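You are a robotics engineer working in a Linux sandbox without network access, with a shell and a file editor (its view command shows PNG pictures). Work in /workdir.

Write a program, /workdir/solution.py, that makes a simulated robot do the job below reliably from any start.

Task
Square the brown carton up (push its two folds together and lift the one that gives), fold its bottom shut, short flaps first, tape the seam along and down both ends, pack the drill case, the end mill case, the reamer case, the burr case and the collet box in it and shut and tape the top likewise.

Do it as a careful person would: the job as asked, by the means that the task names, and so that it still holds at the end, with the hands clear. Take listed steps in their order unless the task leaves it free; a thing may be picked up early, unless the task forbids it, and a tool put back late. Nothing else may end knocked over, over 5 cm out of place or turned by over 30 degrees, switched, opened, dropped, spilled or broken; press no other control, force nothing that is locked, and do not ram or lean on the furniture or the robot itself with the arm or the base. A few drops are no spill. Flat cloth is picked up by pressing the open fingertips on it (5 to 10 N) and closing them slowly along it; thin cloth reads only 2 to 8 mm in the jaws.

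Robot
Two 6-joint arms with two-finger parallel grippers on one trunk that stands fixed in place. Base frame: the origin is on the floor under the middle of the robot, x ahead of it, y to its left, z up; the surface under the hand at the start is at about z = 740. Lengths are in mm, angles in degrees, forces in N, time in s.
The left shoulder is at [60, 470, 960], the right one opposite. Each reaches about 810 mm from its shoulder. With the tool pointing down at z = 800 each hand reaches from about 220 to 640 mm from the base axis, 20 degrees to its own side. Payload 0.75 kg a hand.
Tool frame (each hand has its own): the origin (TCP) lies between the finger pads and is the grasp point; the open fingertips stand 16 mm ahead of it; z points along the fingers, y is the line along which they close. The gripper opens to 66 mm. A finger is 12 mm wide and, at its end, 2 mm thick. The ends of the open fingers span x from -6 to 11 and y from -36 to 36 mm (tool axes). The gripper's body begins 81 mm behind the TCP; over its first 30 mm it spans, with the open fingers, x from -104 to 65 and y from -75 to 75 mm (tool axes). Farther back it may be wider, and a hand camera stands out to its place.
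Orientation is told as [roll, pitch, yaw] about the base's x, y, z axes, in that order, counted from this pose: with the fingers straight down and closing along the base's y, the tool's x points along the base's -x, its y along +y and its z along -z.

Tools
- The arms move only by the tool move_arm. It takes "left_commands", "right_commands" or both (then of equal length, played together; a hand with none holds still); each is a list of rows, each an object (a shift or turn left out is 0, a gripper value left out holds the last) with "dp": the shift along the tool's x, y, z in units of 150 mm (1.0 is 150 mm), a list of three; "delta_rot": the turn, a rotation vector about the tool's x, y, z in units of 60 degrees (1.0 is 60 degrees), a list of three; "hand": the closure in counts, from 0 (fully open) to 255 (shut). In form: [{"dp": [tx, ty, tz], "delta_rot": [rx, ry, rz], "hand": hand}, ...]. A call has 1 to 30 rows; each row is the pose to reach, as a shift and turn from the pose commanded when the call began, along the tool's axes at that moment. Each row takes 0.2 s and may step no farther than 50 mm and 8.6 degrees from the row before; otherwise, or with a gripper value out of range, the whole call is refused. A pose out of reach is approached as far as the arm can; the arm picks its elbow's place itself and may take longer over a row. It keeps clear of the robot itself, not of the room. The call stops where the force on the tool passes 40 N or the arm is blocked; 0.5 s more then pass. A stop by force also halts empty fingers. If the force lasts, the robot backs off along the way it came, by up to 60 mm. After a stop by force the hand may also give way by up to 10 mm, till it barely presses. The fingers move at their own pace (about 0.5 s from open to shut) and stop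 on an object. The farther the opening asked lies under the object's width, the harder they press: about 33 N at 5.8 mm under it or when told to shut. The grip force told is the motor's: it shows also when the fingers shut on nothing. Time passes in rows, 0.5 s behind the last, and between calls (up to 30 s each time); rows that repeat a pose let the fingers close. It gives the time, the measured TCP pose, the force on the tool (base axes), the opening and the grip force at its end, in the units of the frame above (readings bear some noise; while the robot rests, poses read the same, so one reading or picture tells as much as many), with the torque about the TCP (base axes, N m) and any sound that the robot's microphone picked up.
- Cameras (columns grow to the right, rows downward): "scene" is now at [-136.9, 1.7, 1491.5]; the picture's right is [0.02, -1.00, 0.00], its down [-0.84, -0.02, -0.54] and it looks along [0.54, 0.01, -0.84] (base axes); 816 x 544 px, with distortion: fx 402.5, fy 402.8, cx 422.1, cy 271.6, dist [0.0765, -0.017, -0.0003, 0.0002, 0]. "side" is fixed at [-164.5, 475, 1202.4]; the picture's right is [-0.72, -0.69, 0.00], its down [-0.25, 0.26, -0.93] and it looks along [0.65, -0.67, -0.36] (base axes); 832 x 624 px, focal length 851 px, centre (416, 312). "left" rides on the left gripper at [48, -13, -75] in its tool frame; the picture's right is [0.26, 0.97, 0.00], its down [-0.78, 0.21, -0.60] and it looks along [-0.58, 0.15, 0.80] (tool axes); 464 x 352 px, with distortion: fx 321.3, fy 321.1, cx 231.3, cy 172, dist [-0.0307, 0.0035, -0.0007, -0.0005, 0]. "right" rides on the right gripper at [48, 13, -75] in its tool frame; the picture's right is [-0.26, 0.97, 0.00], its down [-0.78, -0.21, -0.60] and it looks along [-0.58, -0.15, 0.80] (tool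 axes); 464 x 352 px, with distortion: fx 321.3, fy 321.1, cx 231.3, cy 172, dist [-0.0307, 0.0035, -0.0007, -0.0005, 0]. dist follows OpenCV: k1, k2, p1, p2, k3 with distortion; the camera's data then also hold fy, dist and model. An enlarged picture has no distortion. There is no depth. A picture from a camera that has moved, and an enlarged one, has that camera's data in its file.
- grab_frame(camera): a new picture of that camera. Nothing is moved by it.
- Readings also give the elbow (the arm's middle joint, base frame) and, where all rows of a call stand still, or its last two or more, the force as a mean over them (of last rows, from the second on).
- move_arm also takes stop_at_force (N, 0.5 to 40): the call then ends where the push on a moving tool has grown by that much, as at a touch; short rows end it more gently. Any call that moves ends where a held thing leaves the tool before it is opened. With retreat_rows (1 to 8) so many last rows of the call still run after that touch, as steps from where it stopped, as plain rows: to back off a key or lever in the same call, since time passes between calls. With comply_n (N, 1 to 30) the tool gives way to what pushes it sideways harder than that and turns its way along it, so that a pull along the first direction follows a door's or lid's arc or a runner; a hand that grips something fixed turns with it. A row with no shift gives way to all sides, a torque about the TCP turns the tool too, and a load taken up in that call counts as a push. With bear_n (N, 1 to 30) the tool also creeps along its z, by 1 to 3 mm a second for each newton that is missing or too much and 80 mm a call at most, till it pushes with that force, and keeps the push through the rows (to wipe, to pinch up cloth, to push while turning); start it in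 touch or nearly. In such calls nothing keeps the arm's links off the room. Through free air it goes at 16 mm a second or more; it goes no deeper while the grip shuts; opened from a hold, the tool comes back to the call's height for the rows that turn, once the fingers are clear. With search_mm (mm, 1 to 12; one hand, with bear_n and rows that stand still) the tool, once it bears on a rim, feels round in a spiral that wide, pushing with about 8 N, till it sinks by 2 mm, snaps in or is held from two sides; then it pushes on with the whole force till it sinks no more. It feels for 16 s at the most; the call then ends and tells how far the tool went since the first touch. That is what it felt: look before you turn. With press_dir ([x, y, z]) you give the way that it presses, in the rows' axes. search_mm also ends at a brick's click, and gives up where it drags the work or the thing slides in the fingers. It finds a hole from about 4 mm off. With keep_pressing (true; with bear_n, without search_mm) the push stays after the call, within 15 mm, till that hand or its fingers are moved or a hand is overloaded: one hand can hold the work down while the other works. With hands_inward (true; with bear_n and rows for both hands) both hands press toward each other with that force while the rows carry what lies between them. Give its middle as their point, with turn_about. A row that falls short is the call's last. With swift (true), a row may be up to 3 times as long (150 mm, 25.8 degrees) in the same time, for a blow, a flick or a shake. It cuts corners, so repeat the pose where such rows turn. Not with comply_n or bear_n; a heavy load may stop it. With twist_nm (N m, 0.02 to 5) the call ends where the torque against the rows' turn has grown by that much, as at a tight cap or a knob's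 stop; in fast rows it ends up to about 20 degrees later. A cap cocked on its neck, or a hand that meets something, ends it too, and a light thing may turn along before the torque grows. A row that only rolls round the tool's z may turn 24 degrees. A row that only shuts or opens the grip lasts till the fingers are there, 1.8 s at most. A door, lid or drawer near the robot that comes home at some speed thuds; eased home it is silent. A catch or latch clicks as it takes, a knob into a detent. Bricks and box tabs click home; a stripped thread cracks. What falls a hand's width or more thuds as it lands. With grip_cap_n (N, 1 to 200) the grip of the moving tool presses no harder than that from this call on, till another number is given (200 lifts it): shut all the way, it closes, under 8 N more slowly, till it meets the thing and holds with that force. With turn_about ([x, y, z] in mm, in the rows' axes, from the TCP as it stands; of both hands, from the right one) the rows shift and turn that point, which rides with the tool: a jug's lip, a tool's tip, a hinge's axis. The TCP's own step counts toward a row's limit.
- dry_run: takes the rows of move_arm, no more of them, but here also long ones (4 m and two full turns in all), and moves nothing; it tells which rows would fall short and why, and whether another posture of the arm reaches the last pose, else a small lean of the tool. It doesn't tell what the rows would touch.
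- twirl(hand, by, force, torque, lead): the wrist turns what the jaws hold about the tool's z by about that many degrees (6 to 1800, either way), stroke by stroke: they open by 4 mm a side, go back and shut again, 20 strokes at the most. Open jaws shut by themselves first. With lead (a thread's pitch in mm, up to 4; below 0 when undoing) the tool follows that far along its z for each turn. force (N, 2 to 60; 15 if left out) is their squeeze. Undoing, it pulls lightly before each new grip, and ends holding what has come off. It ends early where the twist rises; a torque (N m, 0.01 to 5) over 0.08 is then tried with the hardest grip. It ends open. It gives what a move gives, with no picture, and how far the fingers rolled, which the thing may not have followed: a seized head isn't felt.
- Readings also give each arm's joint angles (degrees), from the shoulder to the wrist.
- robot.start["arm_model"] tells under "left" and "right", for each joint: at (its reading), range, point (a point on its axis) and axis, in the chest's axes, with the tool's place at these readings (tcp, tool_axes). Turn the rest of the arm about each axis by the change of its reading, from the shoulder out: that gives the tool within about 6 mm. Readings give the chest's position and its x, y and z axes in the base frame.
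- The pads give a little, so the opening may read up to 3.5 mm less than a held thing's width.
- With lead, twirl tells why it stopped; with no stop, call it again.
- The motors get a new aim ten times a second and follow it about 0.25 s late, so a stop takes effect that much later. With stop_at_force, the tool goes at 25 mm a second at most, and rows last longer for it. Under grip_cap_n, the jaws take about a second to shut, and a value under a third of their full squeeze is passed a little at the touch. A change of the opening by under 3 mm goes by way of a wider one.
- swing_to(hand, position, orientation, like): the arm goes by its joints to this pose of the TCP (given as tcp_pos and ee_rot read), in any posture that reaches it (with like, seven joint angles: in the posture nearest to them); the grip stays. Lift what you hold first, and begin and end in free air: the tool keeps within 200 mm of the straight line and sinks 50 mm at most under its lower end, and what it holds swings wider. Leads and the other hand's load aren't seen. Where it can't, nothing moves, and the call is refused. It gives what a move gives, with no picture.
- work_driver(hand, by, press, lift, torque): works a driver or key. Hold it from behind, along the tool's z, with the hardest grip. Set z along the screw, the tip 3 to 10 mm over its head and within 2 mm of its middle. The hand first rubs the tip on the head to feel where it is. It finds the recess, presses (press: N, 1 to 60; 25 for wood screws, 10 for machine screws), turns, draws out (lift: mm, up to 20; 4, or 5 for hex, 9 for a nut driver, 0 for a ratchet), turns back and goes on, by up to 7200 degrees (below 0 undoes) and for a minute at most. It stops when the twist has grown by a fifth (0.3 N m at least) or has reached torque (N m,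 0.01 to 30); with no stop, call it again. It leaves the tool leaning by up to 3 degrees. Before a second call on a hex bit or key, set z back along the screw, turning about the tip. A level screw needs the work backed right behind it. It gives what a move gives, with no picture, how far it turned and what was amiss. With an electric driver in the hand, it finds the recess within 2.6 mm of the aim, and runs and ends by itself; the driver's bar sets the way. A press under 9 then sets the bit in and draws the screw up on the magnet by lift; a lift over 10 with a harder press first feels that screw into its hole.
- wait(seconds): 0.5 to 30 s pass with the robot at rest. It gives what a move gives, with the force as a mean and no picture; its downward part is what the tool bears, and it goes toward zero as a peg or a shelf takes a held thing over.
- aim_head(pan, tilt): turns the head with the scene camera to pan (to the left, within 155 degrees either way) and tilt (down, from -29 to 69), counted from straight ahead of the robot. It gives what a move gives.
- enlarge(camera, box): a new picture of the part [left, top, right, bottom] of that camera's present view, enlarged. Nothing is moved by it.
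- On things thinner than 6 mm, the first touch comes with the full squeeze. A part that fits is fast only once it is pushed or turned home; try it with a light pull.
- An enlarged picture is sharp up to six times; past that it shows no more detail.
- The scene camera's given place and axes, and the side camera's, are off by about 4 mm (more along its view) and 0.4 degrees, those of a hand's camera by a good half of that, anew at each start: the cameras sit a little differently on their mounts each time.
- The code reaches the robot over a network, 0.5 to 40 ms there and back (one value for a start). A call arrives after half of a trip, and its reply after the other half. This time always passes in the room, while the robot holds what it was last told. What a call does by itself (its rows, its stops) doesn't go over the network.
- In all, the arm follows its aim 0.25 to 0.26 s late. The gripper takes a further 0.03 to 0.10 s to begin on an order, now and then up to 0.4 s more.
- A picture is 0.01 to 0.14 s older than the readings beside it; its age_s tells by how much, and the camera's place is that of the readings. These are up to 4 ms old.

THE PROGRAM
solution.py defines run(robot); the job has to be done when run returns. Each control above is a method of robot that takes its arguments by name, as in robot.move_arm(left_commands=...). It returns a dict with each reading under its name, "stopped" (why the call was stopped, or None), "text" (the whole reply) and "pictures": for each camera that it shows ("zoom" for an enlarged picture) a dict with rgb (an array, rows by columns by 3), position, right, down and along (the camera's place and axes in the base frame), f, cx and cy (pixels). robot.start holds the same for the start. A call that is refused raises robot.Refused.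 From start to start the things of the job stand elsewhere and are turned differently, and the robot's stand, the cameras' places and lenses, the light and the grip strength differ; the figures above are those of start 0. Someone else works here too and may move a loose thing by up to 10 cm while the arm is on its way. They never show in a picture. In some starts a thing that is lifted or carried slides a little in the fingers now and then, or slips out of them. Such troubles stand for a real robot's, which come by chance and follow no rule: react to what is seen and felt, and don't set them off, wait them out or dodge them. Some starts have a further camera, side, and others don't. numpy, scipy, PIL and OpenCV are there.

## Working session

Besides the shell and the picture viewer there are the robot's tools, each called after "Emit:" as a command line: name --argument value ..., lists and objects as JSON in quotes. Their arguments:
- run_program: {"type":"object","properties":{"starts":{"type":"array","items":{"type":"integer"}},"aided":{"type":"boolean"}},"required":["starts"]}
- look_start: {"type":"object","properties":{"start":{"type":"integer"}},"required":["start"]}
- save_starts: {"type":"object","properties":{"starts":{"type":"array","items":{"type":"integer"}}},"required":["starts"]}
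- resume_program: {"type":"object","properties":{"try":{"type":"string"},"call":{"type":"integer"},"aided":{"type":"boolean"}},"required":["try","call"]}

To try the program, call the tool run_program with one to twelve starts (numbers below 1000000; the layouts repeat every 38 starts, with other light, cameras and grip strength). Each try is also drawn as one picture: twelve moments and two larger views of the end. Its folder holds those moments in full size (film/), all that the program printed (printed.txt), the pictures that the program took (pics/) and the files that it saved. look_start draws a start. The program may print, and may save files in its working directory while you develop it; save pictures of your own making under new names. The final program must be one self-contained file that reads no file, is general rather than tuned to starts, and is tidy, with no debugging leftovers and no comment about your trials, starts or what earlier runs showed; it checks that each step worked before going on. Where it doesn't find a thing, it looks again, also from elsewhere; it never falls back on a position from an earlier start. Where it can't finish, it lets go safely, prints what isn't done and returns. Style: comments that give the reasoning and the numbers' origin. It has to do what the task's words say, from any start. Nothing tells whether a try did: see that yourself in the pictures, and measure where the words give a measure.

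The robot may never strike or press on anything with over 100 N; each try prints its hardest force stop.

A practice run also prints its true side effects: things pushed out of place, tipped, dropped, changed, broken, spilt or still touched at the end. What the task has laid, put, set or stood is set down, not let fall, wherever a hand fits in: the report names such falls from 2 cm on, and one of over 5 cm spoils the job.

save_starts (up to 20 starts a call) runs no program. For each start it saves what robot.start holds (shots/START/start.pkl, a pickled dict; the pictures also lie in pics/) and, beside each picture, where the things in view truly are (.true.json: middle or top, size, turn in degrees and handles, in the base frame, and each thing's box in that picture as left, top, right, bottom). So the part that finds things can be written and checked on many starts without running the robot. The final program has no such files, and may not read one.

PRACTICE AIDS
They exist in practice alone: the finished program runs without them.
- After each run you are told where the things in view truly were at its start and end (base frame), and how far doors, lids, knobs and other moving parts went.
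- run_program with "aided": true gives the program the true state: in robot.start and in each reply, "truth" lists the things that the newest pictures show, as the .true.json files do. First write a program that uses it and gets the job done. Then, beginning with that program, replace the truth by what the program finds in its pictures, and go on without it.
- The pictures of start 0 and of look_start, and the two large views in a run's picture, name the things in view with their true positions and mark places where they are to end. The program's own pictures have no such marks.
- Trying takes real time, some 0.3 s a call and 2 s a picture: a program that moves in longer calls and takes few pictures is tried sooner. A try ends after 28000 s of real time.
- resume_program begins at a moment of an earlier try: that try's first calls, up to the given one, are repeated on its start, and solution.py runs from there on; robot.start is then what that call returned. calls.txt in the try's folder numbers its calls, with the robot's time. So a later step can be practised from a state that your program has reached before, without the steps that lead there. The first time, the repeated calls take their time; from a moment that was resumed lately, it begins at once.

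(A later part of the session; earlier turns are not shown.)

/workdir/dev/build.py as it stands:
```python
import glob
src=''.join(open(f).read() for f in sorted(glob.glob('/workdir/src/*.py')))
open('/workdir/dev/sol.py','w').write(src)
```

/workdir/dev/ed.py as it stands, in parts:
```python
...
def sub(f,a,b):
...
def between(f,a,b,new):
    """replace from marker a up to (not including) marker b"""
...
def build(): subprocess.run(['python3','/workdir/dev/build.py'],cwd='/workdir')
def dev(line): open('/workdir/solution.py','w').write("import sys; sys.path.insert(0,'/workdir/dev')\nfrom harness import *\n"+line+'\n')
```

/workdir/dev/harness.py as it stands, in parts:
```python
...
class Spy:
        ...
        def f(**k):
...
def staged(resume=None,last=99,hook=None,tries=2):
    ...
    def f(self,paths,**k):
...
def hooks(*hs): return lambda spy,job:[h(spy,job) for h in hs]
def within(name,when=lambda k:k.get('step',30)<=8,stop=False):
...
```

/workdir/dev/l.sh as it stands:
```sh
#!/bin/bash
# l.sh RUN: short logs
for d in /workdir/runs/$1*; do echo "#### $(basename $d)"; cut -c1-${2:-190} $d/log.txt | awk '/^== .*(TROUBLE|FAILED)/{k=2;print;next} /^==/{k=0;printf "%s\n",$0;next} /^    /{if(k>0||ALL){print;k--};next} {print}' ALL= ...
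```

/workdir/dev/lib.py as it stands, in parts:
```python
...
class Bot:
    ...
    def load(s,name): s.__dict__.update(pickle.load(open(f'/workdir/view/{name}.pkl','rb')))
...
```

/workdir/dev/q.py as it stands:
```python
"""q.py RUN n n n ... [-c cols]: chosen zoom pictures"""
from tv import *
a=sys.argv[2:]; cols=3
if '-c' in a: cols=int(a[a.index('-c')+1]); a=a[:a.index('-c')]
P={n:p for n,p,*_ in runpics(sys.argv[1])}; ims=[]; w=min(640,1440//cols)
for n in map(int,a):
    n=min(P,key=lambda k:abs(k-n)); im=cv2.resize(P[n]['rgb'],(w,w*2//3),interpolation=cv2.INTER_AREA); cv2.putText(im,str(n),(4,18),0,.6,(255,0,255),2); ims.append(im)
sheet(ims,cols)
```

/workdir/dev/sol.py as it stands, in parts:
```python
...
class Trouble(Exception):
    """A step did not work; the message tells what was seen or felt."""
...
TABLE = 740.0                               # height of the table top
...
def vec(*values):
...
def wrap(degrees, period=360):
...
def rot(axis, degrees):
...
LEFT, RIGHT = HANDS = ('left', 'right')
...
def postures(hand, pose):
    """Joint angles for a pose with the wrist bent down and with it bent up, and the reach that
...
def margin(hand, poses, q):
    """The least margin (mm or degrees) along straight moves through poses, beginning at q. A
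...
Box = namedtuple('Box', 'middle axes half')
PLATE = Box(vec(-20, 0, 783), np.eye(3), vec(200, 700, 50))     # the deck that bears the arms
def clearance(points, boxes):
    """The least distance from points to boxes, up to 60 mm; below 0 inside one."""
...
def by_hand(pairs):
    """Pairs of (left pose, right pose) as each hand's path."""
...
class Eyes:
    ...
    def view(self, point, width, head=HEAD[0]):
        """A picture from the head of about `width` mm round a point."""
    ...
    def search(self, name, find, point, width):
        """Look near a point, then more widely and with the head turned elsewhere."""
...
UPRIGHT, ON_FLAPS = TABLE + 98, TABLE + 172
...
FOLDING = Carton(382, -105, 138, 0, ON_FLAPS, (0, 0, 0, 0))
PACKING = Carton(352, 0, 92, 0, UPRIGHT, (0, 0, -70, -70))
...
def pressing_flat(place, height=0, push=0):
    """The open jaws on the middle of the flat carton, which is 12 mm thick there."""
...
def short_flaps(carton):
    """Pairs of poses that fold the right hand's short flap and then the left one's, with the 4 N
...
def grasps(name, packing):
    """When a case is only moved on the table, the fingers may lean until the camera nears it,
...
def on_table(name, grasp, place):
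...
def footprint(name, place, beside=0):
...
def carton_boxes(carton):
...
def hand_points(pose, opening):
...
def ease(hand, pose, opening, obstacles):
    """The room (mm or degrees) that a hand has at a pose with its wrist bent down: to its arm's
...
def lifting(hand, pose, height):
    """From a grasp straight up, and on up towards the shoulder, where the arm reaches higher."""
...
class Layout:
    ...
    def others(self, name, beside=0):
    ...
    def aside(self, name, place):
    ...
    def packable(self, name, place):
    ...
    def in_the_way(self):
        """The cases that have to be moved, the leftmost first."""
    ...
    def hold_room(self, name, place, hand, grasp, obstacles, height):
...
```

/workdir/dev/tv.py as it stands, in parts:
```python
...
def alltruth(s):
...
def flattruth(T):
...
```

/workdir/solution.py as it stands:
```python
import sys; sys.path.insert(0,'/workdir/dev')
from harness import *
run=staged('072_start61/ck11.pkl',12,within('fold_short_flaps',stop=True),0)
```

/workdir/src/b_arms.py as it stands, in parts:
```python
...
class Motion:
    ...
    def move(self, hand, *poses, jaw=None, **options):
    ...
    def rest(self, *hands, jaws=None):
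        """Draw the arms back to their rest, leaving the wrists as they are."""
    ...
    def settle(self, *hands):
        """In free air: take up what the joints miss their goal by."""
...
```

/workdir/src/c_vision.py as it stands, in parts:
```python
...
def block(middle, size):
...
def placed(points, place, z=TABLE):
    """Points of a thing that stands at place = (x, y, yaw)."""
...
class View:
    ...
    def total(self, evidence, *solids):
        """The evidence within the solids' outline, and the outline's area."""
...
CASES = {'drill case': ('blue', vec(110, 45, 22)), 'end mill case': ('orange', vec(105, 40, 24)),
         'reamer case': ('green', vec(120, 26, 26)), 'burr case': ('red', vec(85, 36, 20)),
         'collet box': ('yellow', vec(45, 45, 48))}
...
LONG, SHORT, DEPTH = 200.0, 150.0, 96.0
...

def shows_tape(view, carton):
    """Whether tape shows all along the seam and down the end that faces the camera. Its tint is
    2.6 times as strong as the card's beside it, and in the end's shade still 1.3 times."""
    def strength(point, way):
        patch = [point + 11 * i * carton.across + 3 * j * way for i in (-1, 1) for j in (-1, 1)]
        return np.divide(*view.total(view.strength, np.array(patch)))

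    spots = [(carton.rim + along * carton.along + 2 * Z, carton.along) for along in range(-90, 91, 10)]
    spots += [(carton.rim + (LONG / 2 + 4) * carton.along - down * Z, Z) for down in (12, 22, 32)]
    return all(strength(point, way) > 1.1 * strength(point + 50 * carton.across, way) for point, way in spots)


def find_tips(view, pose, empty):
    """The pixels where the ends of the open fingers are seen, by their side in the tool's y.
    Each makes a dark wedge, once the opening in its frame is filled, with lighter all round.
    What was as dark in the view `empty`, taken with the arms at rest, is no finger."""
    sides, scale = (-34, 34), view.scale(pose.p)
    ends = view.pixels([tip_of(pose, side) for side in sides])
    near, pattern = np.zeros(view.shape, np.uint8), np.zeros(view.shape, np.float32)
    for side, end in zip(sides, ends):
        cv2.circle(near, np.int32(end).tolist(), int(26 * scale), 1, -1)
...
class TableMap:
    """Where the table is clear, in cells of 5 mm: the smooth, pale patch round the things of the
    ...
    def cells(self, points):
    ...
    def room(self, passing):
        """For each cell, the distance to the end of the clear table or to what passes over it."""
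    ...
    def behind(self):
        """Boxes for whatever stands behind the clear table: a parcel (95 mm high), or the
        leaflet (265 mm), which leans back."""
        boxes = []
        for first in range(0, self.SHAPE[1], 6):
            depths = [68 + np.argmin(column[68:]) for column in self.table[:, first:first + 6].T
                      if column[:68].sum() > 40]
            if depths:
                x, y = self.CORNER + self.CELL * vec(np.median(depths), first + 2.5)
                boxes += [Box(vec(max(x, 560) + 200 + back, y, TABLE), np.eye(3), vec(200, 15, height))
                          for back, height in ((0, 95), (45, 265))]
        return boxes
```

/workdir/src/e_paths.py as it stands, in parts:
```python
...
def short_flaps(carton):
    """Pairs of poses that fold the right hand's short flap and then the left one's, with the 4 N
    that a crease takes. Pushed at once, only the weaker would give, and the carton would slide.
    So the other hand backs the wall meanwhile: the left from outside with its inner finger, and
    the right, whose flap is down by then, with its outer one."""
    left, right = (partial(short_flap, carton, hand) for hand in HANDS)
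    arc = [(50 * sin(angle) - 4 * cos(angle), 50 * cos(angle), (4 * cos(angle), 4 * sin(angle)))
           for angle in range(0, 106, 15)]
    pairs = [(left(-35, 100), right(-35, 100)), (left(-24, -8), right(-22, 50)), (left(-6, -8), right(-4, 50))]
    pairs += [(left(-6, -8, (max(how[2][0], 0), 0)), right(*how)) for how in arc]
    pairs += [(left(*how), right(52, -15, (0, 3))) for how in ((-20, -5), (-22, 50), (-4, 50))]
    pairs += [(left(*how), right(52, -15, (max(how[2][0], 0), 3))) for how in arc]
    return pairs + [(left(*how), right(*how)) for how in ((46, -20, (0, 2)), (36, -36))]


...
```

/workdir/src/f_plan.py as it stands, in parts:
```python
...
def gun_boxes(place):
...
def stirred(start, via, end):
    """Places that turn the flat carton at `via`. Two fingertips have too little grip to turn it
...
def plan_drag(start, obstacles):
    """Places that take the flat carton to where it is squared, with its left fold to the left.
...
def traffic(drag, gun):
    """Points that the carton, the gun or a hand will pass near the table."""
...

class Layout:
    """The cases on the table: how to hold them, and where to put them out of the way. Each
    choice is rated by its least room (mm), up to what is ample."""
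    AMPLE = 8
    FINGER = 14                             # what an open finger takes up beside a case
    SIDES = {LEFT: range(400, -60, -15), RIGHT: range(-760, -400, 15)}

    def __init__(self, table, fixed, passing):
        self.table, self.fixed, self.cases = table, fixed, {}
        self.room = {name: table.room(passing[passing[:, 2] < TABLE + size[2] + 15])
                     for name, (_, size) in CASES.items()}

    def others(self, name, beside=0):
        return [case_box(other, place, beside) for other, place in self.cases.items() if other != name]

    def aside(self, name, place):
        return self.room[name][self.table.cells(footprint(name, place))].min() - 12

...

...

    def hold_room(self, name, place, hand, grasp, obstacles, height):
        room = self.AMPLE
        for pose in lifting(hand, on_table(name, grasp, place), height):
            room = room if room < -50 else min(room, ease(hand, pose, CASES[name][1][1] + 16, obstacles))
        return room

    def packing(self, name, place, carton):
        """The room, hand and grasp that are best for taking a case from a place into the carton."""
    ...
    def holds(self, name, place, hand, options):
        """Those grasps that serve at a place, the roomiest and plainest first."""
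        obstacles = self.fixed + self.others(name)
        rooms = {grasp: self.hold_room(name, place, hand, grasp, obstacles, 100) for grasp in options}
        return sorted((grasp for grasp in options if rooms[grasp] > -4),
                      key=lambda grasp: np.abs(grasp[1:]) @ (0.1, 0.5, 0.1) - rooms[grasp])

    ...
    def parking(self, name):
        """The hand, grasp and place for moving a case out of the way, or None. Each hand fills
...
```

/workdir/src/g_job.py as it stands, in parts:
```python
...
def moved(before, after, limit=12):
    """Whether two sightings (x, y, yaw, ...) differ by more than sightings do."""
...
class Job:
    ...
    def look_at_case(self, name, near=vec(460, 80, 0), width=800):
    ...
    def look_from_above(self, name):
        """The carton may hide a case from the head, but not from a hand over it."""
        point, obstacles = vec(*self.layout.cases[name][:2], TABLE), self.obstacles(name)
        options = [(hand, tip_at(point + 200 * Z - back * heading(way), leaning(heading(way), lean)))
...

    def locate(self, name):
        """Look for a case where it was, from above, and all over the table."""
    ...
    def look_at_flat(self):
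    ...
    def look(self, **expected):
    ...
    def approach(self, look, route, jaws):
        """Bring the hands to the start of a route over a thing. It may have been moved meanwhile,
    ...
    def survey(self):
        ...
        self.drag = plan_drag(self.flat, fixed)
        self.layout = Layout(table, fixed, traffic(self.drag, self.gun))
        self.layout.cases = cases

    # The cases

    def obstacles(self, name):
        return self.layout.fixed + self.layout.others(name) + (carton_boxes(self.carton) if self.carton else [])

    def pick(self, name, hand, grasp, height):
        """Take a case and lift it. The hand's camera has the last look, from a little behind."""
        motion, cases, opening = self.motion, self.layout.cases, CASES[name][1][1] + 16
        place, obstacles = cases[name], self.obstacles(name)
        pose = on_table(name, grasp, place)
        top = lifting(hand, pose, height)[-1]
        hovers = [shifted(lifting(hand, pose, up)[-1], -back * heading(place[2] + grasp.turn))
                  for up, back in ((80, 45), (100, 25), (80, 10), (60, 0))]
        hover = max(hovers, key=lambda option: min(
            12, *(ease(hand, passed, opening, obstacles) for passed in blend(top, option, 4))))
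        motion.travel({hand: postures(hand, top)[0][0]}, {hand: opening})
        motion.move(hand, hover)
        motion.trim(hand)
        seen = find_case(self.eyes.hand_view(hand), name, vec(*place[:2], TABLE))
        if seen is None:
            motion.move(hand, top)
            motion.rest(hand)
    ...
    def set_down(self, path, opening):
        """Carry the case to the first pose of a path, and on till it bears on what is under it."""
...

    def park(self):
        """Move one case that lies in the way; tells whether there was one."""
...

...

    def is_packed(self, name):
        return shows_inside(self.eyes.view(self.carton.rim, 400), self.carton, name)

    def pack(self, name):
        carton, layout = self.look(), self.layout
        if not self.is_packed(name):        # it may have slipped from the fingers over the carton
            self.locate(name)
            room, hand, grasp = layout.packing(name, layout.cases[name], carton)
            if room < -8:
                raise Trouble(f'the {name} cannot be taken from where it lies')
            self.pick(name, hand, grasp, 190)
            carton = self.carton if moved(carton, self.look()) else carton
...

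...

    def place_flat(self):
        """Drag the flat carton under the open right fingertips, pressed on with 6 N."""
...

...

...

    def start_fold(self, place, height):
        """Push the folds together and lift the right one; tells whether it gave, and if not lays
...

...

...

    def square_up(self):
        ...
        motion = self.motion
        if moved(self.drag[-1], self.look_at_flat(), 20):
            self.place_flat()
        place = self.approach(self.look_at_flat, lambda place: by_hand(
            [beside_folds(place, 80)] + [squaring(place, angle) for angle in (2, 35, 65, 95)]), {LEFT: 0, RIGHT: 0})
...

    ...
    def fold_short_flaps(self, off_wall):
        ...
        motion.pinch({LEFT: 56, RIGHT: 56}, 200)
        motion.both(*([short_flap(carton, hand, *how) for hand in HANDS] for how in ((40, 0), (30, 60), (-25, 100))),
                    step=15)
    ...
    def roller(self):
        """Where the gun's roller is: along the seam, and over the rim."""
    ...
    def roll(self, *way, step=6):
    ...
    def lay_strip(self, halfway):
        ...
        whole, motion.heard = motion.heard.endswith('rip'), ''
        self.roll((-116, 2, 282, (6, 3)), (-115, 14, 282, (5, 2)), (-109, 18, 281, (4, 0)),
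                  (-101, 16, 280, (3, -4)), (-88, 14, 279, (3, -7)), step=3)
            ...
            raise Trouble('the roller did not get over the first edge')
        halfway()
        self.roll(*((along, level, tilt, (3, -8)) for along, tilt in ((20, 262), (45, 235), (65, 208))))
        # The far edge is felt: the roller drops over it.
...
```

```bash
cd /workdir/dev; ls -lt *.py | head -24; grep -l "parking" *.py; ls ../shots | tr '\n' ' '; cat tv.py
```

```text
-rw-r--r-- 1 agent agent   1111 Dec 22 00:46 tt.py
-rw-r--r-- 1 agent agent 102724 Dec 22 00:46 sol.py
-rw-r--r-- 1 agent agent   2590 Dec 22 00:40 ev2.py
-rw-r--r-- 1 agent agent    863 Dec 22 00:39 ev.py
-rw-r--r-- 1 agent agent   2028 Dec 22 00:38 ds.py
-rw-r--r-- 1 agent agent   9528 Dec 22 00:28 harness.py
-rw-r--r-- 1 agent agent   1100 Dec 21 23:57 te.py
-rw-r--r-- 1 agent agent   2058 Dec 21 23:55 tg3.py
-rw-r--r-- 1 agent agent    751 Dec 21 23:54 tgr.py
-rw-r--r-- 1 agent agent   1041 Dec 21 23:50 tg2.py
-rw-r--r-- 1 agent agent    415 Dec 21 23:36 t23.py
-rw-r--r-- 1 agent agent   1279 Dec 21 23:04 x1.py
-rw-r--r-- 1 agent agent    718 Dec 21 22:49 t22.py
-rw-r--r-- 1 agent agent    553 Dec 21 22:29 t21.py
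-rw-r--r-- 1 agent agent    883 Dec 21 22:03 t20.py
-rw-r--r-- 1 agent agent   1049 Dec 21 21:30 t12.py
-rw-r--r-- 1 agent agent    624 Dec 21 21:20 t11.py
-rw-r--r-- 1 agent agent    441 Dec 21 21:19 q.py
-rw-r--r-- 1 agent agent    621 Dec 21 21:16 ed.py
-rw-r--r-- 1 agent agent    282 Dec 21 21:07 t9.py
-rw-r--r-- 1 agent agent    354 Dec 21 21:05 t10.py
-rw-r--r-- 1 agent agent    442 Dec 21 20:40 p.py
-rw-r--r-- 1 agent agent   1161 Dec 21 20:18 t8.py
-rw-r--r-- 1 agent agent   1391 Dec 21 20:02 t7.py
sol.py
t22.py
t8.py
0 1 10 11 12 13 14 15 16 17 18 19 2 20 21 22 23 24 25 26 27 28 29 3 30 31 32 33 34 35 36 37 4 5 6 7 8 9 import sys; sys.path.insert(0,'/workdir/dev')
from sol import *
import pickle,glob,json,time
np.set_printoptions(precision=1,suppress=True,linewidth=200)
def things(t): return {x['name']:x for x in (t['things'] if isinstance(t,dict) else t)} if t else {}
def undist(pic):
    K=np.array([[pic['f'],0,pic['cx']],[0,pic.get('fy',pic['f']),pic['cy']],[0,0,1]]); K2=np.array([[pic['f']*2,0,pic['cx']*2-400],[0,pic['f']*2,pic['cy']*2-300],[0,0,1]])
    mx,my=cv2.initUndistortRectifyMap(K,np.array(pic['dist']),None,K2,(900,600),cv2.CV_32FC1)
    o=dict(pic); o['rgb']=cv2.remap(pic['rgb'],mx,my,cv2.INTER_CUBIC); o['f']=K2[0,0]; o['cx']=K2[0,2]; o['cy']=K2[1,2]; return o
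def alltruth(s):
    T={}
    for f in glob.glob(f'/workdir/shots/{s%38}/pics/*.true.json'): T.update(things(json.load(open(f))))
    return T
def flattruth(T):
    if 'brown carton' not in T: return np.full(3,np.nan)
    c=T['brown carton']; return vec(*(vec(*c['centre'])+75*heading(c['yaw']))[:2],c['yaw'])
if __name__=='__main__':
  for s in (5,15,16):
    o=pickle.load(open('runs/044_start%d/survey.pkl'%s,'rb')); T=alltruth(s); [T.update(things(x[2])) for x in o]; w=View(o[2][1]).white
    for tag,pic,_,_ in o[1:4]:
        v=View(pic,w); t0=time.time(); out=[]
        for n in CASES:
            p=find_case(v,n)
            if p is not None: out.append((n[:4],np.r_[p[:2]-T[n]['centre'][:2],wrap(p[2]-T[n]['yaw'],90)]))
        p=find_flat(v); out.append(('flat',None if p is None else p-flattruth(T)))
        p=find_gun(v); g=T.get('blue tape gun'); out.append(('gun',None if p is None or g is None else p-vec(*g['centre'][:2],g['yaw'])))
        print(s,tag,'%.1fs'%(time.time()-t0),' '.join(f'{a}{b}' for a,b in out))
def draw(pic,v,groups,crop=None,size=(540,400)):
    im=pic['rgb'].copy(); k=1
    if crop is not None:
        c=v.pixels(crop[0])[0]; w=crop[1]*v.scale(crop[0]); k=size[0]/w; M=np.float32([[k,0,size[0]/2-k*c[0]],[0,k,size[1]/2-k*c[1]]]); im=cv2.warpAffine(im,M,size,flags=cv2.INTER_CUBIC)
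    else: k=size[0]/im.shape[1]; M=np.float32([[k,0,0],[0,k,0]]); im=cv2.warpAffine(im,M,size,flags=cv2.INTER_AREA)
    for P in groups: cv2.polylines(im,[cv2.convexHull(np.int32((v.pixels(P)@M[:,:2].T+M[:,2])*16))],True,(255,0,255),1,cv2.LINE_AA,4)
    return im
def sheet(ims,cols=3):
    from PIL import Image
    ims=list(ims); ims+=[0*ims[0]]*(-len(ims)%cols); Image.fromarray(np.vstack([np.hstack(ims[i:i+cols]) for i in range(0,len(ims),cols)])).save('/workdir/view/s.png')
def runpics(d):
    from PIL import Image
    d=glob.glob(f'/workdir/runs/{d}')[0]; o=[]
    fs=sorted(glob.glob(d+'/pics/*_zoom.png'),key=lambda f:int(f.split('/')[-1].split('_')[0])); recs=pickle.load(open(d+'/pics.pkl','rb'))
    for f,(n,pic,*rest) in zip(fs[len(fs)-len(recs):],recs): pic['rgb']=np.array(Image.open(f).convert('RGB')); o.append((n,pic,*rest))
    return o
```

```bash
cd /workdir/dev; cat t8.py t22.py; ./l.sh 072_start45 230 | sed -E 's/np\.(float|int)64//g; s/ heard .*//' | tail -24; ./l.sh 072_start39 230 | sed -E 's/np\.(float|int)64//g; s/ heard .*//' | cut -c1-200
```

```text
from tv import *
for s in (map(int,sys.argv[1:]) if sys.argv[1:] else range(38)):
    T=alltruth(s); f=flattruth(T); t0=time.time()
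    if np.isnan(f[0]): f=vec(400,-330,-90)
    C={n:vec(*T[n]['centre'][:2],T[n]['yaw']) for n in CASES}; P=np.vstack([placed(block((0,0,0),CASES[n][1]),p) for n,p in C.items()])
    far=max(P[:,0].max()+15,600); left=max(235,P[:,1].max()+20); M=TableMap.__new__(TableMap); M.table=np.zeros(M.SHAPE,np.uint8); M.table[8:int((far-200)/5),8:int((left+800)/5)]=1
    g=vec(420,f[1]-290,10)
    fixed=[PLATE]+gun_boxes(g)+[Box(vec(far+200+b,0,740),np.eye(3),vec(200,900,h)) for b,h in((0,95),(45,265))]
    drag=plan_drag(f,fixed); L=Layout(M,fixed,traffic(drag,g)); L.cases=C; out=[]
    flat=[Box(vec(*f[:2],745),rot(Z,f[2]),vec(175,123,5))]
    for it in range(10):
        bad=L.in_the_way(); L.fixed=fixed+flat
        for n in bad:
            m=L.parking(n)
            if m: C[n]=m[2]; out.append(f'{n[0]}{m[0][0].upper()}>'+','.join(str(int(v)) for v in m[2][:2])); break
        else: break
        L.fixed=fixed
    print(s,'%.0fs'%(time.time()-t0),int(left),int(drag[-1][1]),' '.join(out),'BAD '+str(bad) if bad else '')
from tv import *
job=pickle.load(open('../runs/062_start0/ck0.pkl','rb'))[2]; job.motion.robot=None
n,pic,now,q=[p for p in runpics('062_start0') if p[0]==60][0]
v=View(pic); q=q[LEFT]+job.motion.arms[LEFT].zero; true,read=(chain(LEFT,a)[0] for a in (q,q-job.motion.arms[LEFT].zero)); turn=true.R@read.R.T
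v.position,v.frame=true.p+turn@(v.position-read.p),turn@v.frame
name='burr case'; s=find_case(v,name,vec(*job.layout.cases[name][:2],TABLE)); print(s,job.layout.cases[name],now.get(name))
mv=job.layout.parking(name); print(mv)
for p in (s,job.layout.cases[name]): print(job.layout.hold_room(name,p,mv[0],mv[1],job.obstacles(name),100), job.layout.hold_room(name,p+(0,0,180),mv[0],mv[1],job.obstacles(name),100))
#### 072_start45
== [50] 0 look over the table t=120 cpu=19
  at clear_table:1604 > park:1595 > f:101 > pick:1560 > check_held:1567
Trying to make room: the burr case is not squarely in the jaws (0.0 mm).
== [66] TROUBLE t=156 cpu=26
    [360.0, -145.0, 742.0] -89.0 0 btf=0 ftf=0 lbf=0 ltf=0 lw=2 rtf=-0
    true [ 361.9 -219.5  746.2] yaw -88.5 up [1. 0. 0.] th 2.0 | seen [ 356.1 -218.2  -86.4]
  at clear_table:1604 > park:1592
Trying to make room: there is no room to move the burr case out of the way.
== [76] TROUBLE t=165 cpu=31
    [360.0, -145.0, 742.0] -89.0 0 bbf=0 btf=0 bw=178 rbf=-0 rtf=-0 rw=2
    true [ 361.9 -219.7  746.5] yaw -88.4 up [1. 0. 0.] th 2.0 | seen [ 356.1 -218.2  -86.4]
  at clear_table:1604 > park:1592
Trying to make room: there is no room to move the burr case out of the way.
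== [86] TROUBLE t=176 cpu=36
    [360.0, -145.0, 742.0] -89.0 0 bbf=0 btf=0 bw=178 rbf=-0 rtf=-0 rw=2
    true [ 361.9 -219.7  746.5] yaw -88.4 up [1. 0. 0.] th 2.0 | seen [ 356.1 -218.2  -86.4]
== [87] FAILED t=176 cpu=36
    [360.0, -145.0, 742.0] -89.0 0 bbf=0 btf=0 bw=178 rbf=-0 rtf=-0 rw=2
    true [ 361.9 -219.7  746.5] yaw -88.4 up [1. 0. 0.] th 2.0 | seen [ 356.1 -218.2  -86.4]
#### 072_start39
== [50] 0 look over the table t=121 cpu=20
  [66] picked drill case left ((0.0), (0.0), (0.0), (0.0)) [318.9 -11.3  38.5] true [316.0, -6.0, 751.0] w 44.7
  [67] NOTE heard: thud stopped in row 21 (left hand): the held thing left the tool; the commanded pose is now the measured 
  at clear_table:1604 > park:1596 > set_down:1572 > glide:424 > send:351
Trying to make room: stopped in row 21 (left hand): the held thing left the tool; the commanded pose is now the measured one.
== [68] TROUBLE t=168 cpu=29
    [460.0, -188.0, 742.0] -76.0 0 bbf=0 btf=0 bw=178 ftf=0 ltf=0 lw=2 rbf=-0
    true [ 478.4 -260.7  746.3] yaw -75.3 up [1.  0.3 0. ] th 2.0 | seen [ 476.8 -265.5  -75.1]
  [94] picked reamer case right ((0.0), (20.0), (-23.0), (-24.0)) [610.6 -39.8  71. ] true [609.0, -37.0, 753.0] w 25.5
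== [103] 1 make room t=237 cpu=38
  [127] fold gave True 6.5
== [135] 2 square the carton up t=309 cpu=43
== [151] 3 stand it bottom up t=348 cpu=47
  [174] NOTE  stopped in row 1 (left hand): the held thing left the tool; the commanded pose is now the measured o
  [181] fold_short_flaps [324.0, -155.0, 864.0] -41.0 90 bbf=-1.4 fbf=-1.4 rbf=102.2 rw=87.4
  [203] fold_long_flaps [336.0, -159.0, 864.0] -33.0 90 bbf=90.4 btf=-0.1 bw=91 fbf=90.4 lbf=92.2 ltf=0 lw=88.9 rbf=91.5 rw=88.9
  [216] grip [-57.1 -17.5  -3.9] 51
  [239] NOTE heard: snap None
  [239] strip whole True
== [255] 4 fold and tape its bottom t=573 cpu=74
== [273] 5 turn it over t=626 cpu=81
== [294] 6 spread its flaps t=667 cpu=88
  at pack:1618 > f:101 > pick:1560 > check_held:1567
Trying to pack the drill case: the drill case is not squarely in the jaws (0.0 mm).
== [305] TROUBLE t=685 cpu=92
    [429.0, 5.0, 790.0] -88.0 90 bbf=90.1 fbf=90.2 ftf=-69.5 lbf=89.9 ltf=0 lw=88.9 rbf=89.9
    true [352.    1.4 790.2] yaw -88.4 up [0. 0. 1.] th 88.9 | seen [344.8  -0.7  91.3   0.4 838.    0.    0.  -65.  -55. ]
  at pack:1614 > locate:1478 > look_at_case:1459 > search:1053
Trying to pack the drill case: the drill case was not found.
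== [333] TROUBLE t=728 cpu=112
    [429.0, 5.0, 790.0] -88.0 90 ltf=0 lw=88.9
    true [352.2   1.1 789.8] yaw -88.2 up [-0.  0.  1.] th 88.9 | seen [344.9  -0.7  91.3   0.5 838.    0.    0.  -65.  -55. ]
  at pack:1614 > locate:1478 > look_at_case:1459 > search:1053
Trying to pack the drill case: the drill case was not found.
== [361] TROUBLE t=763 cpu=130
    [429.0, 5.0, 790.0] -88.0 90 ltf=0 lw=88.9
    true [352.2   1.1 789.8] yaw -88.2 up [-0.  0.  1.] th 88.9 | seen [345.   -0.8  91.2   0.7 838.    0.    0.  -65.  -55. ]
== [362] FAILED t=763 cpu=130
    [429.0, 5.0, 790.0] -88.0 90 ltf=0 lw=88.9
    true [352.2   1.1 789.8] yaw -88.2 up [-0.  0.  1.] th 88.9 | seen [345.   -0.8  91.2   0.7 838.    0.    0.  -65.  -55. ]
```

```bash
cd /workdir/dev; cat > t24.py <<'EOF'
from tv import *
job=pickle.load(open('../runs/072_start45/ck0.pkl','rb'))[2]; L=job.layout
print({k:v for k,v in L.cases.items()}); print([ (int(b.middle[0]-200),int(b.middle[1])) for b in L.fixed if b.half[2]==95])
L.cases['burr case']=vec(609,-13,-42); name='burr case'
flat=Box(vec(*job.flat[:2], TABLE), rot(Z, job.flat[2]), vec(175, 123, 12)); L.fixed=L.fixed+[flat]
for hand in HANDS:
    r={g:L.hold_room(name,L.cases[name],hand,g,L.fixed+L.others(name),100) for g in grasps(name,False)}
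    print(hand,[(tuple(int(x) for x in g),round(r[g],1)) for g in sorted(r,key=r.get)[-5:]])
    r={g:ease(hand,on_table(name,g,L.cases[name]),52,[]) for g in grasps(name,False)}
    print(' free',[(tuple(int(x) for x in g),round(r[g],1)) for g in sorted(r,key=r.get)[-5:]])
print(L.in_the_way(), L.aside(name,L.cases[name]), L.packable(name,L.cases[name]))
EOF
python3 t24.py; python3 q.py 072_start45 50 66 -c 2
```

```text
{'drill case': array([448.8, 214.7,  15.6]), 'end mill case': array([309.1, 178.5,  82.6]), 'reamer case': array([506.4,  72.6,  95.7]), 'burr case': array([619.2,  81.7, 141. ]), 'collet box': array([600.1, 309.8,  27.9])}
[(790, -787), (790, -757), (732, -727), (717, -697), (707, -667), (715, -637), (715, -607), (760, -577), (780, -547), (772, -517), (767, -487), (560, -457), (747, -427), (717, -397), (715, -367), (715, -337), (715, -307), (710, -277), (715, -247), (710, -217), (707, -187), (710, -157), (710, -127), (710, -97), (707, -67), (705, -37), (705, -7), (740, 22), (560, 52), (717, 82), (702, 112), (705, 142), (697, 172), (695, 202), (697, 232), (695, 262), (690, 292), (705, 322), (700, 352), (595, 382)]
left [((0, 40, -6, -22), np.float64(-14.8)), ((0, 40, -12, -22), np.float64(-14.6)), ((0, 40, 0, -22), np.float64(-14.6)), ((0, 40, 12, -22), np.float64(-13.9)), ((0, 40, 6, -22), np.float64(-12.7))]
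 free [((0, 40, -12, -22), np.float64(8.7)), ((0, 40, 12, -22), np.float64(9.3)), ((0, 40, -6, -22), np.float64(9.9)), ((0, 40, 6, -22), np.float64(10.2)), ((0, 40, 0, -22), np.float64(10.5))]
right [((0, 20, 12, 0), np.float64(-159.0)), ((180, -20, -12, 22), np.float64(-158.8)), ((0, 20, 12, -22), np.float64(-158.4)), ((0, 10, 12, -22), np.float64(-157.8)), ((180, -10, -12, 22), np.float64(-157.7))]
 free [((0, 20, 12, 0), np.float64(-159.0)), ((180, -20, -12, 22), np.float64(-158.8)), ((0, 20, 12, -22), np.float64(-158.4)), ((0, 10, 12, -22), np.float64(-157.8)), ((180, -10, -12, 22), np.float64(-157.7))]
['burr case'] 38.0 -205.04338592496265
```

View /workdir/view/s.png

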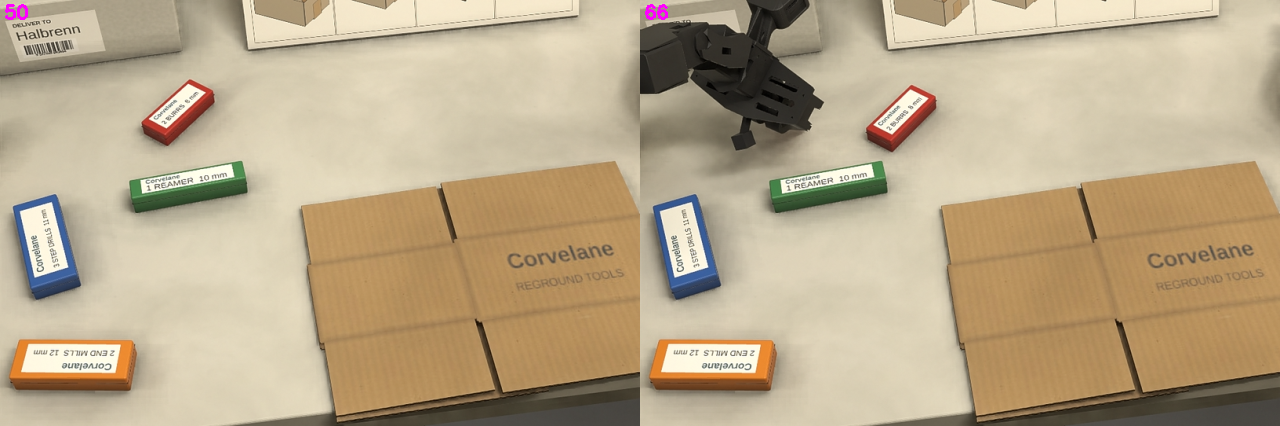

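```bash
cd /workdir/dev; ./l.sh 072_start40 200 1 | sed -E 's/np\.(float|int)64//g; s/ heard .*//' | head -28; python3 - <<'EOF'
from tv import *
job=pickle.load(open('../runs/072_start40/ck0.pkl','rb'))[2]; print(job.drag)
print([int(flattruth(alltruth(s))[2]) if not np.isnan(flattruth(alltruth(s))[0]) else None for s in range(38)])
EOF
```

```text
#### 072_start40
== [50] 0 look over the table t=120 cpu=18
    [346.0, -121.0, 742.0] -39.0 0 bbf=0 bw=178 rbf=-0 rw=2
    true [ 404.  -167.6  746.5] yaw -38.8 up [0.6 0.8 0. ] th 2.0 | seen [ 408.4 -168.   -38.2]
  [66] picked end mill case left ((0.0), (0.0), (0.0), (0.0)) [348.1 179.1   8.8] true [349.0, 184.0, 752.0] w 39.8
  [82] picked collet box left ((180), (-10), (0), (0)) [297.4  80.9  94.9] true [302.0, 80.0, 764.0] w 44.6
  [100] picked reamer case left ((180.0), (0.0), (0.0), (0.0)) [411.   70.2 132.1] true [418.0, 69.0, 753.0] w 25.4
== [109] 1 make room t=238 cpu=37
    [346.0, -121.0, 742.0] -39.0 0 bbf=0 bw=178 rbf=-0 rw=2
    true [ 404.  -167.6  746.5] yaw -38.8 up [0.6 0.8 0. ] th 2.0 | seen [ 408.4 -168.   -38.2]
  at square_up:1677 > place_flat:1645
Trying to square the carton up: the flat carton did not follow the fingers.
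== [126] TROUBLE t=289 cpu=40
    [398.0, -58.0, 742.0] -71.0 0 
  at square_up:1677 > place_flat:1645
Trying to square the carton up: the flat carton did not follow the fingers.
== [144] TROUBLE t=328 cpu=43
    [403.0, -54.0, 742.0] -82.0 0 
  [171] fold gave True 6.5
== [179] 2 square the carton up t=403 cpu=48
    [411.0, -56.0, 742.0] -88.0 0 btf=0 bw=104.3 ltf=0 lw=75.7
    true [411.4 -74.2 816.5] yaw -87.9 up [1. 0. 0.] th 75.7 | seen [413.5 -70.8 -88.   12.2]
== [195] 3 stand it bottom up t=440 cpu=52
    [329.0, -162.0, 864.0] -43.0 90 bbf=0 fbf=0.1 lbf=0 rbf=0 rw=89.5
    true [ 381.5 -106.3  863.6] yaw -42.9 up [ 0. -0. -1.] th 89.5 | seen [ 387.5 -105.1  137.5   -1.3  912.     0.     0.     0.     0. ]
  [213] fold_short_flaps [328.0, -167.0, 864.0] -42.0 90 bbf=-1.4 fbf=0.7 ftf=0.6 lbf=104.4 rbf=105 rtf=-0 rw=87.3
  [236] fold_long_flaps [342.0, -168.0, 864.0] -36.0 90 bbf=90.5 btf=0.9 bw=91.4 fbf=90.6 lbf=96.5 ltf=0 lw=88.6 rbf=94.1 rw=88.6
  [251] grip [-57.8 -17.5  -2.7] 48
[array([ 408.4, -168. ,  -38.2]), array([ 408.4, -168. ,  -38.2]), array([ 408.4, -168. ,  -90. ]), array([ 400., -125.,  -90.])]
[-82, -76, -39, -83, -84, -90, -66, -88, -99, -15, -91, -89, -76, -84, -96, -73, None, -93, None, -95, -130, -47, -61, -72, -75, -63, -90, None, -126, -58, 1, -98, -106, -72, -77, -70, 16, -67]
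```

```bash
cd /workdir/dev; python3 - <<'EOF'
from ed import *
between('c_vision.py','def shows_tape','def find_tips','''def shows_tape(view, carton):
    """Whether tape shows all along the seam and down the end that faces the camera. Its tint is
    stronger than the card's beside it by 0.4, or else, in the end's shade, it is a fifth lighter.
    Bare card differs by 0.04 at most."""
    def looks(point, way):
        patch = np.array([point + 11 * i * carton.across + 3 * j * way for i in (-1, 1) for j in (-1, 1)])
        return vec(*(np.divide(*view.total(values, patch)) for values in (view.strength, np.log(view.level))))

    spots = [(carton.rim + along * carton.along + 2 * Z, carton.along) for along in range(-90, 91, 10)]
    spots += [(carton.rim + (LONG / 2 + 4) * carton.along - down * Z, Z) for down in (12, 22, 32)]
    return all(max((looks(point, way) - looks(point + side * carton.across, way)).max() for side in (-50, 50)) > 0.09
               for point, way in spots)


''')
sub('c_vision.py','''        boxes = []
        for first in range(0, self.SHAPE[1], 6):
            depths = [68 + np.argmin(column[68:]) for column in self.table[:, first:first + 6].T
''','''        boxes, table = [], cv2.morphologyEx(self.table, cv2.MORPH_CLOSE, np.ones((9, 1)))    # shadows
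        for first in range(0, self.SHAPE[1], 6):
            depths = [68 + np.argmin(column[68:]) for column in table[:, first:first + 6].T
''')
between('f_plan.py','class Layout:','    def others','''class Layout:
    """The cases on the table: how to hold them, and where to put them out of the way. Each
    choice is rated by its least room (mm), up to what is ample."""
    AMPLE = 12
    FINGER = 14                             # what an open finger takes up beside a case
    SIDES = {LEFT: range(400, -60, -15), RIGHT: range(-760, -400, 15)}

    def __init__(self, table, fixed, passing, cases):
        self.table, self.fixed, self.cases = table, fixed, cases
        self.room = {name: table.room(passing[passing[:, 2] < TABLE + size[2] + 15])
                     for name, (_, size) in CASES.items()}
        self.carton = []                    # its boxes as it is now
        self.carry = 100                    # how high a case is lifted to pass over the rest

''')
between('f_plan.py','    def aside(','    def hold_room','''    def obstacles(self, name):
        return self.fixed + self.carton + self.others(name)

    def aside(self, name, place):
        return self.room[name][self.table.cells(footprint(name, place))].min() - 12

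    def apart(self, name, place):
        return min(clearance(footprint(name, place, self.FINGER), self.obstacles(name)),
                   clearance(footprint(name, place), self.others(name, self.FINGER)))

    def packable(self, name, place):
        return self.packing(name, place, PACKING)[0] - 4        # the carton is set down within 4 mm

    def in_the_way(self, least):
        """The cases that are in the carton's way or have less room for packing, the leftmost first."""
        return [name for name, place in sorted(self.cases.items(), key=lambda item: -item[1][1])
                if self.aside(name, place) < -3 or self.packable(name, place) < least]

''')
sub('f_plan.py','''        obstacles = self.fixed + self.others(name)
        rooms = {grasp: self.hold_room(name, place, hand, grasp, obstacles, 100) for grasp in options}
''','''        obstacles = self.obstacles(name)
        rooms = {grasp: self.hold_room(name, place, hand, grasp, obstacles, self.carry) for grasp in options}
''')
sub('f_plan.py','''            room = self.AMPLE
            for test in tests:''','''            room = self.AMPLE - 4
            for test in tests:''')
sub('g_job.py','''        self.layout = Layout(table, fixed, traffic(self.drag, self.gun))
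        self.layout.cases = cases
''','''        self.layout = Layout(table, fixed, traffic(self.drag, self.gun), cases)
''')
between('g_job.py','    def obstacles(self','    def pick(','')
sub('g_job.py',"TABLE), self.obstacles(name)","TABLE), self.layout.obstacles(name)")
sub('g_job.py',"cases[name], self.obstacles(name)","cases[name], self.layout.obstacles(name)")
between('g_job.py','    def park(self)','    def is_packed','''    def park(self, names):
        """Move the first of these cases for which there is a better place; tells whether there was."""
        layout = self.layout
        for name in names:
            if move := layout.parking(name):
                hand, grasp, place = move
                self.pick(name, hand, grasp, layout.carry)
                self.set_down(lifting(hand, on_table(name, grasp, place), layout.carry)[::-1], 16)
                layout.cases[name] = self.look_at_case(name, place, 400)
                return True
        return False

    def clear_table(self):
        layout = self.layout
        layout.carton = [Box(vec(*self.flat[:2], TABLE), rot(Z, self.flat[2]), vec(175, 123, 12))]
        for name in CASES:
            self.locate(name)
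        for _ in range(3 * len(CASES)):
            if not self.park(layout.in_the_way(0)):
                break
        if names := layout.in_the_way(-7):
            raise Trouble(f'there is no room to move the {names[0]} out of the way')

''')
sub('g_job.py','''        carton, layout = self.look(), self.layout
        if not self.is_packed(name):        # it may have slipped from the fingers over the carton
            self.locate(name)
''','''        carton, layout = self.look(), self.layout
        layout.carton, layout.carry = carton_boxes(carton), 190
        if not self.is_packed(name):        # it may have slipped from the fingers over the carton
            self.locate(name)
            if layout.packing(name, layout.cases[name], carton)[0] < 0:
                self.park([name])
''')
between('g_job.py','    def place_flat','    def start_fold','''    def drag_flat(self):
        """Drag the flat carton under the open right fingertips, pressed on with 6 N. It follows
        only 60 % of their turn, so a large one is overdone, and made before it goes on its way."""
        motion, via, end = self.motion, self.drag[1], self.drag[-1]

        def places(start):
            start = vec(*start[:2], wrap(start[2] + 90) - 90)
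            turn = end[2] - start[2]
            return stirred(start, via, end if abs(turn) < 16 else vec(*via[:2], start[2] + np.clip(1.4 * turn, -70, 70)))

        way = places(self.approach(self.look_at_flat, lambda start: {
            RIGHT: [pressing_flat(start, 70)] + [pressing_flat(place) for place in places(start)]}, {RIGHT: 66}))
        motion.move(RIGHT, pressing_flat(way[0], 15))
        motion.settle(RIGHT)
        motion.move(RIGHT, *(pressing_flat(place, push=6) for place in way), step=8, turn=2)
        motion.move(RIGHT, pressing_flat(way[-1]), pressing_flat(way[-1], 70))
        motion.rest(RIGHT)
        self.flat = self.eyes.search('flat carton', find_flat, vec(*way[-1][:2], TABLE), 600)

    def place_flat(self):
        self.look_at_flat()
        for _ in range(6):
            if not moved(self.drag[-1], self.flat, 20):
                return
            self.drag_flat()
        raise Trouble('the flat carton does not follow the fingers')

''')
sub('g_job.py','''        if moved(self.drag[-1], self.look_at_flat(), 20):
            self.place_flat()
''','''        self.place_flat()
''')
between('g_job.py','        self.roll((-116, 2, 282, (6, 3))','        halfway()\n','''        # The first edge is felt, since the handle may have slid in the jaws: the roller goes ahead on it.
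        self.roll((-116, -12, 282, (6, 3)), step=3)
        wall = self.roller()[0]
        for level in range(-8, 40, 4):
            self.roll((-116, level, 282, (6, 2)))
            if self.roller()[0] > wall + 5:
                break
        else:
            raise Trouble('the roller did not come to the first edge')
        along, level = self.roller()
        self.roll((along + 4, level + 3, 281, (4, 0)), (along + 11, level + 2, 280, (3, -4)),
                  (along + 24, level, 279, (3, -7)), step=3)
        self.roll((-20, level, 276, (3, -8)))
        along, level = self.roller()
        if along < -45:
            raise Trouble('the roller did not get over the first edge')
''')
build()
EOF
python3 tt.py | grep top
cat > t8.py <<'EOF'
from tv import *
from multiprocessing import Pool
def layout(s):
    T=alltruth(s); f=flattruth(T)
    if np.isnan(f[0]): f=vec(400,-330,-90)
    C={n:vec(*T[n]['centre'][:2],T[n]['yaw']) for n in CASES}; P=np.vstack([placed(block((0,0,0),CASES[n][1]),p) for n,p in C.items()])
    far=max(P[:,0].max()+15,600); left=max(235,P[:,1].max()+20); M=TableMap.__new__(TableMap); M.table=np.zeros(M.SHAPE,np.uint8); M.table[8:int((far-200)/5),8:int((left+800)/5)]=1
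    g=vec(420,f[1]-290,10)
    fixed=[PLATE]+gun_boxes(g)+[Box(vec(far+200+b,0,740),np.eye(3),vec(200,900,h)) for b,h in((0,95),(45,265))]
    drag=plan_drag(f,fixed); L=Layout(M,fixed,traffic(drag,g),C); L.carton=[Box(vec(*f[:2],740),rot(Z,f[2]),vec(175,123,12))]
    return L,left,drag
def one(s):
    t0=time.time(); L,left,drag=layout(s); out=[]
    for it in range(15):
        bad=L.in_the_way(0)
        for n in bad:
            m=L.parking(n)
            if m: L.cases[n]=m[2]; out.append(f'{n[0]}{m[0][0].upper()}>'+','.join(str(int(v)) for v in m[2][:2])); break
        else: break
    return ' '.join(map(str,(s,'%.0fs'%(time.time()-t0),int(left),int(drag[-1][1]),' '.join(out),'marginal '+str(bad) if bad else '','BAD '+str(L.in_the_way(-7)) if L.in_the_way(-7) else '')))
if __name__=='__main__': print('\n'.join(Pool(2).map(one,list(map(int,sys.argv[1:])) or range(38),1)))
EOF
time python3 t8.py
```

```text
072_start40 290 top 2.60 True
072_start40 426 top 2.61 True
072_start39 254 top 2.60 True
072_start61 282 top 2.57 True
067_start20 240 top 0.97 False
067_start20 316 top 2.59 False
067_start20 393 top 2.58 True
0 18s 252 -250 bL>560,190 eL>365,205 dR>290,-595 rR>575,-730  
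1 19s 235 -175 eL>530,190 cL>440,190 bL>305,190 dL>560,100 rR>560,-685  
2 10s 393 -150 bL>545,325 eL>545,220 cL>545,130 rL>485,310  
3 4s 424 -125 eL>590,340 rL>590,205  
4 21s 235 -225 bL>305,190 cL>515,190 eL>410,190 rL>530,130 dR>320,-565  
5 10s 286 -150 cL>590,145 eL>335,205 dL>470,145 rL>275,205  
6 7s 291 -250 cL>590,250 bL>560,175 eL>500,220 rR>560,-685  
7 7s 361 -125 dL>575,205 bL>500,295 rL>500,175  
8 20s 235 -250 eL>530,160 bL>305,190 cL>455,190 rR>530,-730 dR>395,-715  
9 24s 235 -250 bL>560,190 cL>485,130 eL>320,190 dR>290,-610 rR>400,0 rL>440,190  
10 8s 352 -175 bL>590,235 cL>590,160 dL>410,265 rL>335,265  
11 7s 317 -125 bL>590,235 rL>530,160 dL>290,235  
12 16s 235 -225 dL>530,160 eL>320,190 cL>455,190 rR>530,-730 bR>290,-580  
13 7s 299 -175 eL>500,220 bL>425,220 dL>320,220  
14 13s 235 -225 dL>320,190 eR>290,-550 bL>425,190  
15 21s 235 -250 cL>500,190 eL>320,190 bL>425,175 rR>320,-610 dR>400,0 marginal ['drill case'] BAD ['drill case']
16 14s 235 -225 eL>320,190 dR>320,-550 rR>530,-730 marginal ['burr case'] BAD ['burr case']
17 18s 235 -250 rL>320,190 bL>515,160 eR>290,-520 cL>440,190 dR>515,-715  
18 12s 242 -225 eL>560,160 cL>485,190 eL>560,145 rR>560,-445 dR>320,-550  
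19 6s 282 -150 bL>485,175 rL>275,190 eL>380,235 dR>575,-685  
20 4s 366 -200 bL>425,295 rL>275,235  
21 7s 419 -125 eL>545,340 dL>515,220 bL>470,340 rL>410,325  
22 5s 379 -150 eL>515,295 dL>305,190 cL>440,235  
23 17s 235 -250 bL>545,160 eL>470,160 dL>320,190 cR>350,-580 rR>275,-550  
24 13s 257 -125 cL>530,130 rL>560,220 eL>455,190 dL>275,175 bL>400,30 bR>545,-700  
25 13s 235 -250 eL>590,160 bR>290,-580 dL>320,190 rR>590,-730  
26 8s 370 -125 dL>590,295 eL>515,295 cL>470,130 bL>440,310  
27 11s 370 -225 bL>545,310 eL>545,175 rL>410,220 cL>380,325  
28 28s 235 -250 eL>560,160 bL>305,190 cL>485,190 eL>560,145 dR>560,-505 rR>400,0 marginal ['reamer case'] BAD ['reamer case']
29 9s 265 -225 rL>515,175 cL>455,220 dL>365,190 bR>275,-535  
30 10s 250 -175 bL>335,190 eL>455,205 dR>530,-685 rR>305,-685  
31 22s 235 -250 cL>500,190 eL>320,190 dR>290,-610 bR>400,0 bL>425,175 marginal ['reamer case'] BAD ['reamer case']
32 18s 253 -250 bL>575,190 cL>500,205 dL>320,205 eR>290,-580 rR>590,-460  
33 5s 372 -125 eL>575,295 cL>590,190 dL>350,295  
34 1s 396 -125 rL>590,205  
35 8s 350 -125 eL>590,205 cL>515,235 eL>425,280 dL>320,265 rL>575,190  
36 22s 235 -250 eL>545,160 rL>320,190 bL>440,190 dR>290,-565 cL>470,130  
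37 11s 245 -200 bL>560,175 eL>320,205 dL>485,145 rR>290,-520  
real	4m1.988s
user	7m43.419s
sys	0m0.356s
```

```bash
cd /workdir/dev; grep -n "def short_flaps\|def drag_flat\|first edge is felt\|def pinch" sol.py; python3 - <<'EOF'
from ed import *
dev("run=staged('070_start0/ck3.pkl',4,hooks(within('fold_short_flaps'),gunlog),0)")
from sol import *
for h,fl in ((ON_FLAPS,(0,0,0,0)),(UPRIGHT,(0,0,-70,-70))):
  for d in ((0,0,0),(12,12,6),(12,12,-6),(-12,-12,6),(-12,-12,-6),(12,-12,6),(-12,12,-6)):
    c=FOLDING._replace(x=FOLDING.x+d[0],y=FOLDING.y+d[1],yaw=FOLDING.yaw+d[2],height=h,flaps=fl); P=by_hand(short_flaps(c))
    print(h,d,[(round(max(margin(k,P[k],q) for q in postures(k,P[k][0])[0])),round(min(postures(k,p)[1] for p in P[k])),round(min(clearance(hand_points(p,56),carton_boxes(c)[4:]+[PLATE]) for p in P[k]))) for k in HANDS])
EOF
```

```text
384:    def pinch(self, jaws, force):
1207:def short_flaps(carton):
1701:    def drag_flat(self):
1906:        # The first edge is felt, since the handle may have slid in the jaws: the roller goes ahead on it.
912.0 (0, 0, 0) [(24, 45, 5), (25, 30, 5)]
912.0 (12, 12, 6) [(25, 46, 5), (-3, -3, 5)]
912.0 (12, 12, -6) [(24, 52, 5), (25, 35, 5)]
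912.0 (-12, -12, 6) [(24, 35, 5), (25, 26, 5)]
912.0 (-12, -12, -6) [(24, 42, 5), (26, 63, 5)]
912.0 (12, -12, 6) [(24, 25, 5), (7, 7, 5)]
912.0 (-12, 12, -6) [(25, 63, 5), (26, 54, 5)]
838.0 (0, 0, 0) [(25, 62, 35), (27, 59, 35)]
838.0 (12, 12, 6) [(25, 63, 35), (24, 24, 35)]
838.0 (12, 12, -6) [(25, 69, 35), (27, 63, 35)]
838.0 (-12, -12, 6) [(22, 51, 23), (27, 55, 35)]
838.0 (-12, -12, -6) [(24, 59, 35), (27, 93, 35)]
838.0 (12, -12, 6) [(20, 42, 35), (26, 34, 35)]
838.0 (-12, 12, -6) [(25, 81, 35), (27, 84, 35)]
```

```bash
cd /workdir/dev; python3 - <<'EOF'
from ed import *
sub('e_paths.py',"(left(-35, 100), right(-35, 100))","(left(-35, 85), right(-35, 85))")
sub('g_job.py',"((40, 0), (30, 60), (-25, 100))","((40, 0), (25, 55), (-25, 85))")
build()
EOF
cat ../solution.py
```

```text
import sys; sys.path.insert(0,'/workdir/dev')
from harness import *
run=staged('070_start0/ck3.pkl',4,hooks(within('fold_short_flaps'),gunlog),0)
```

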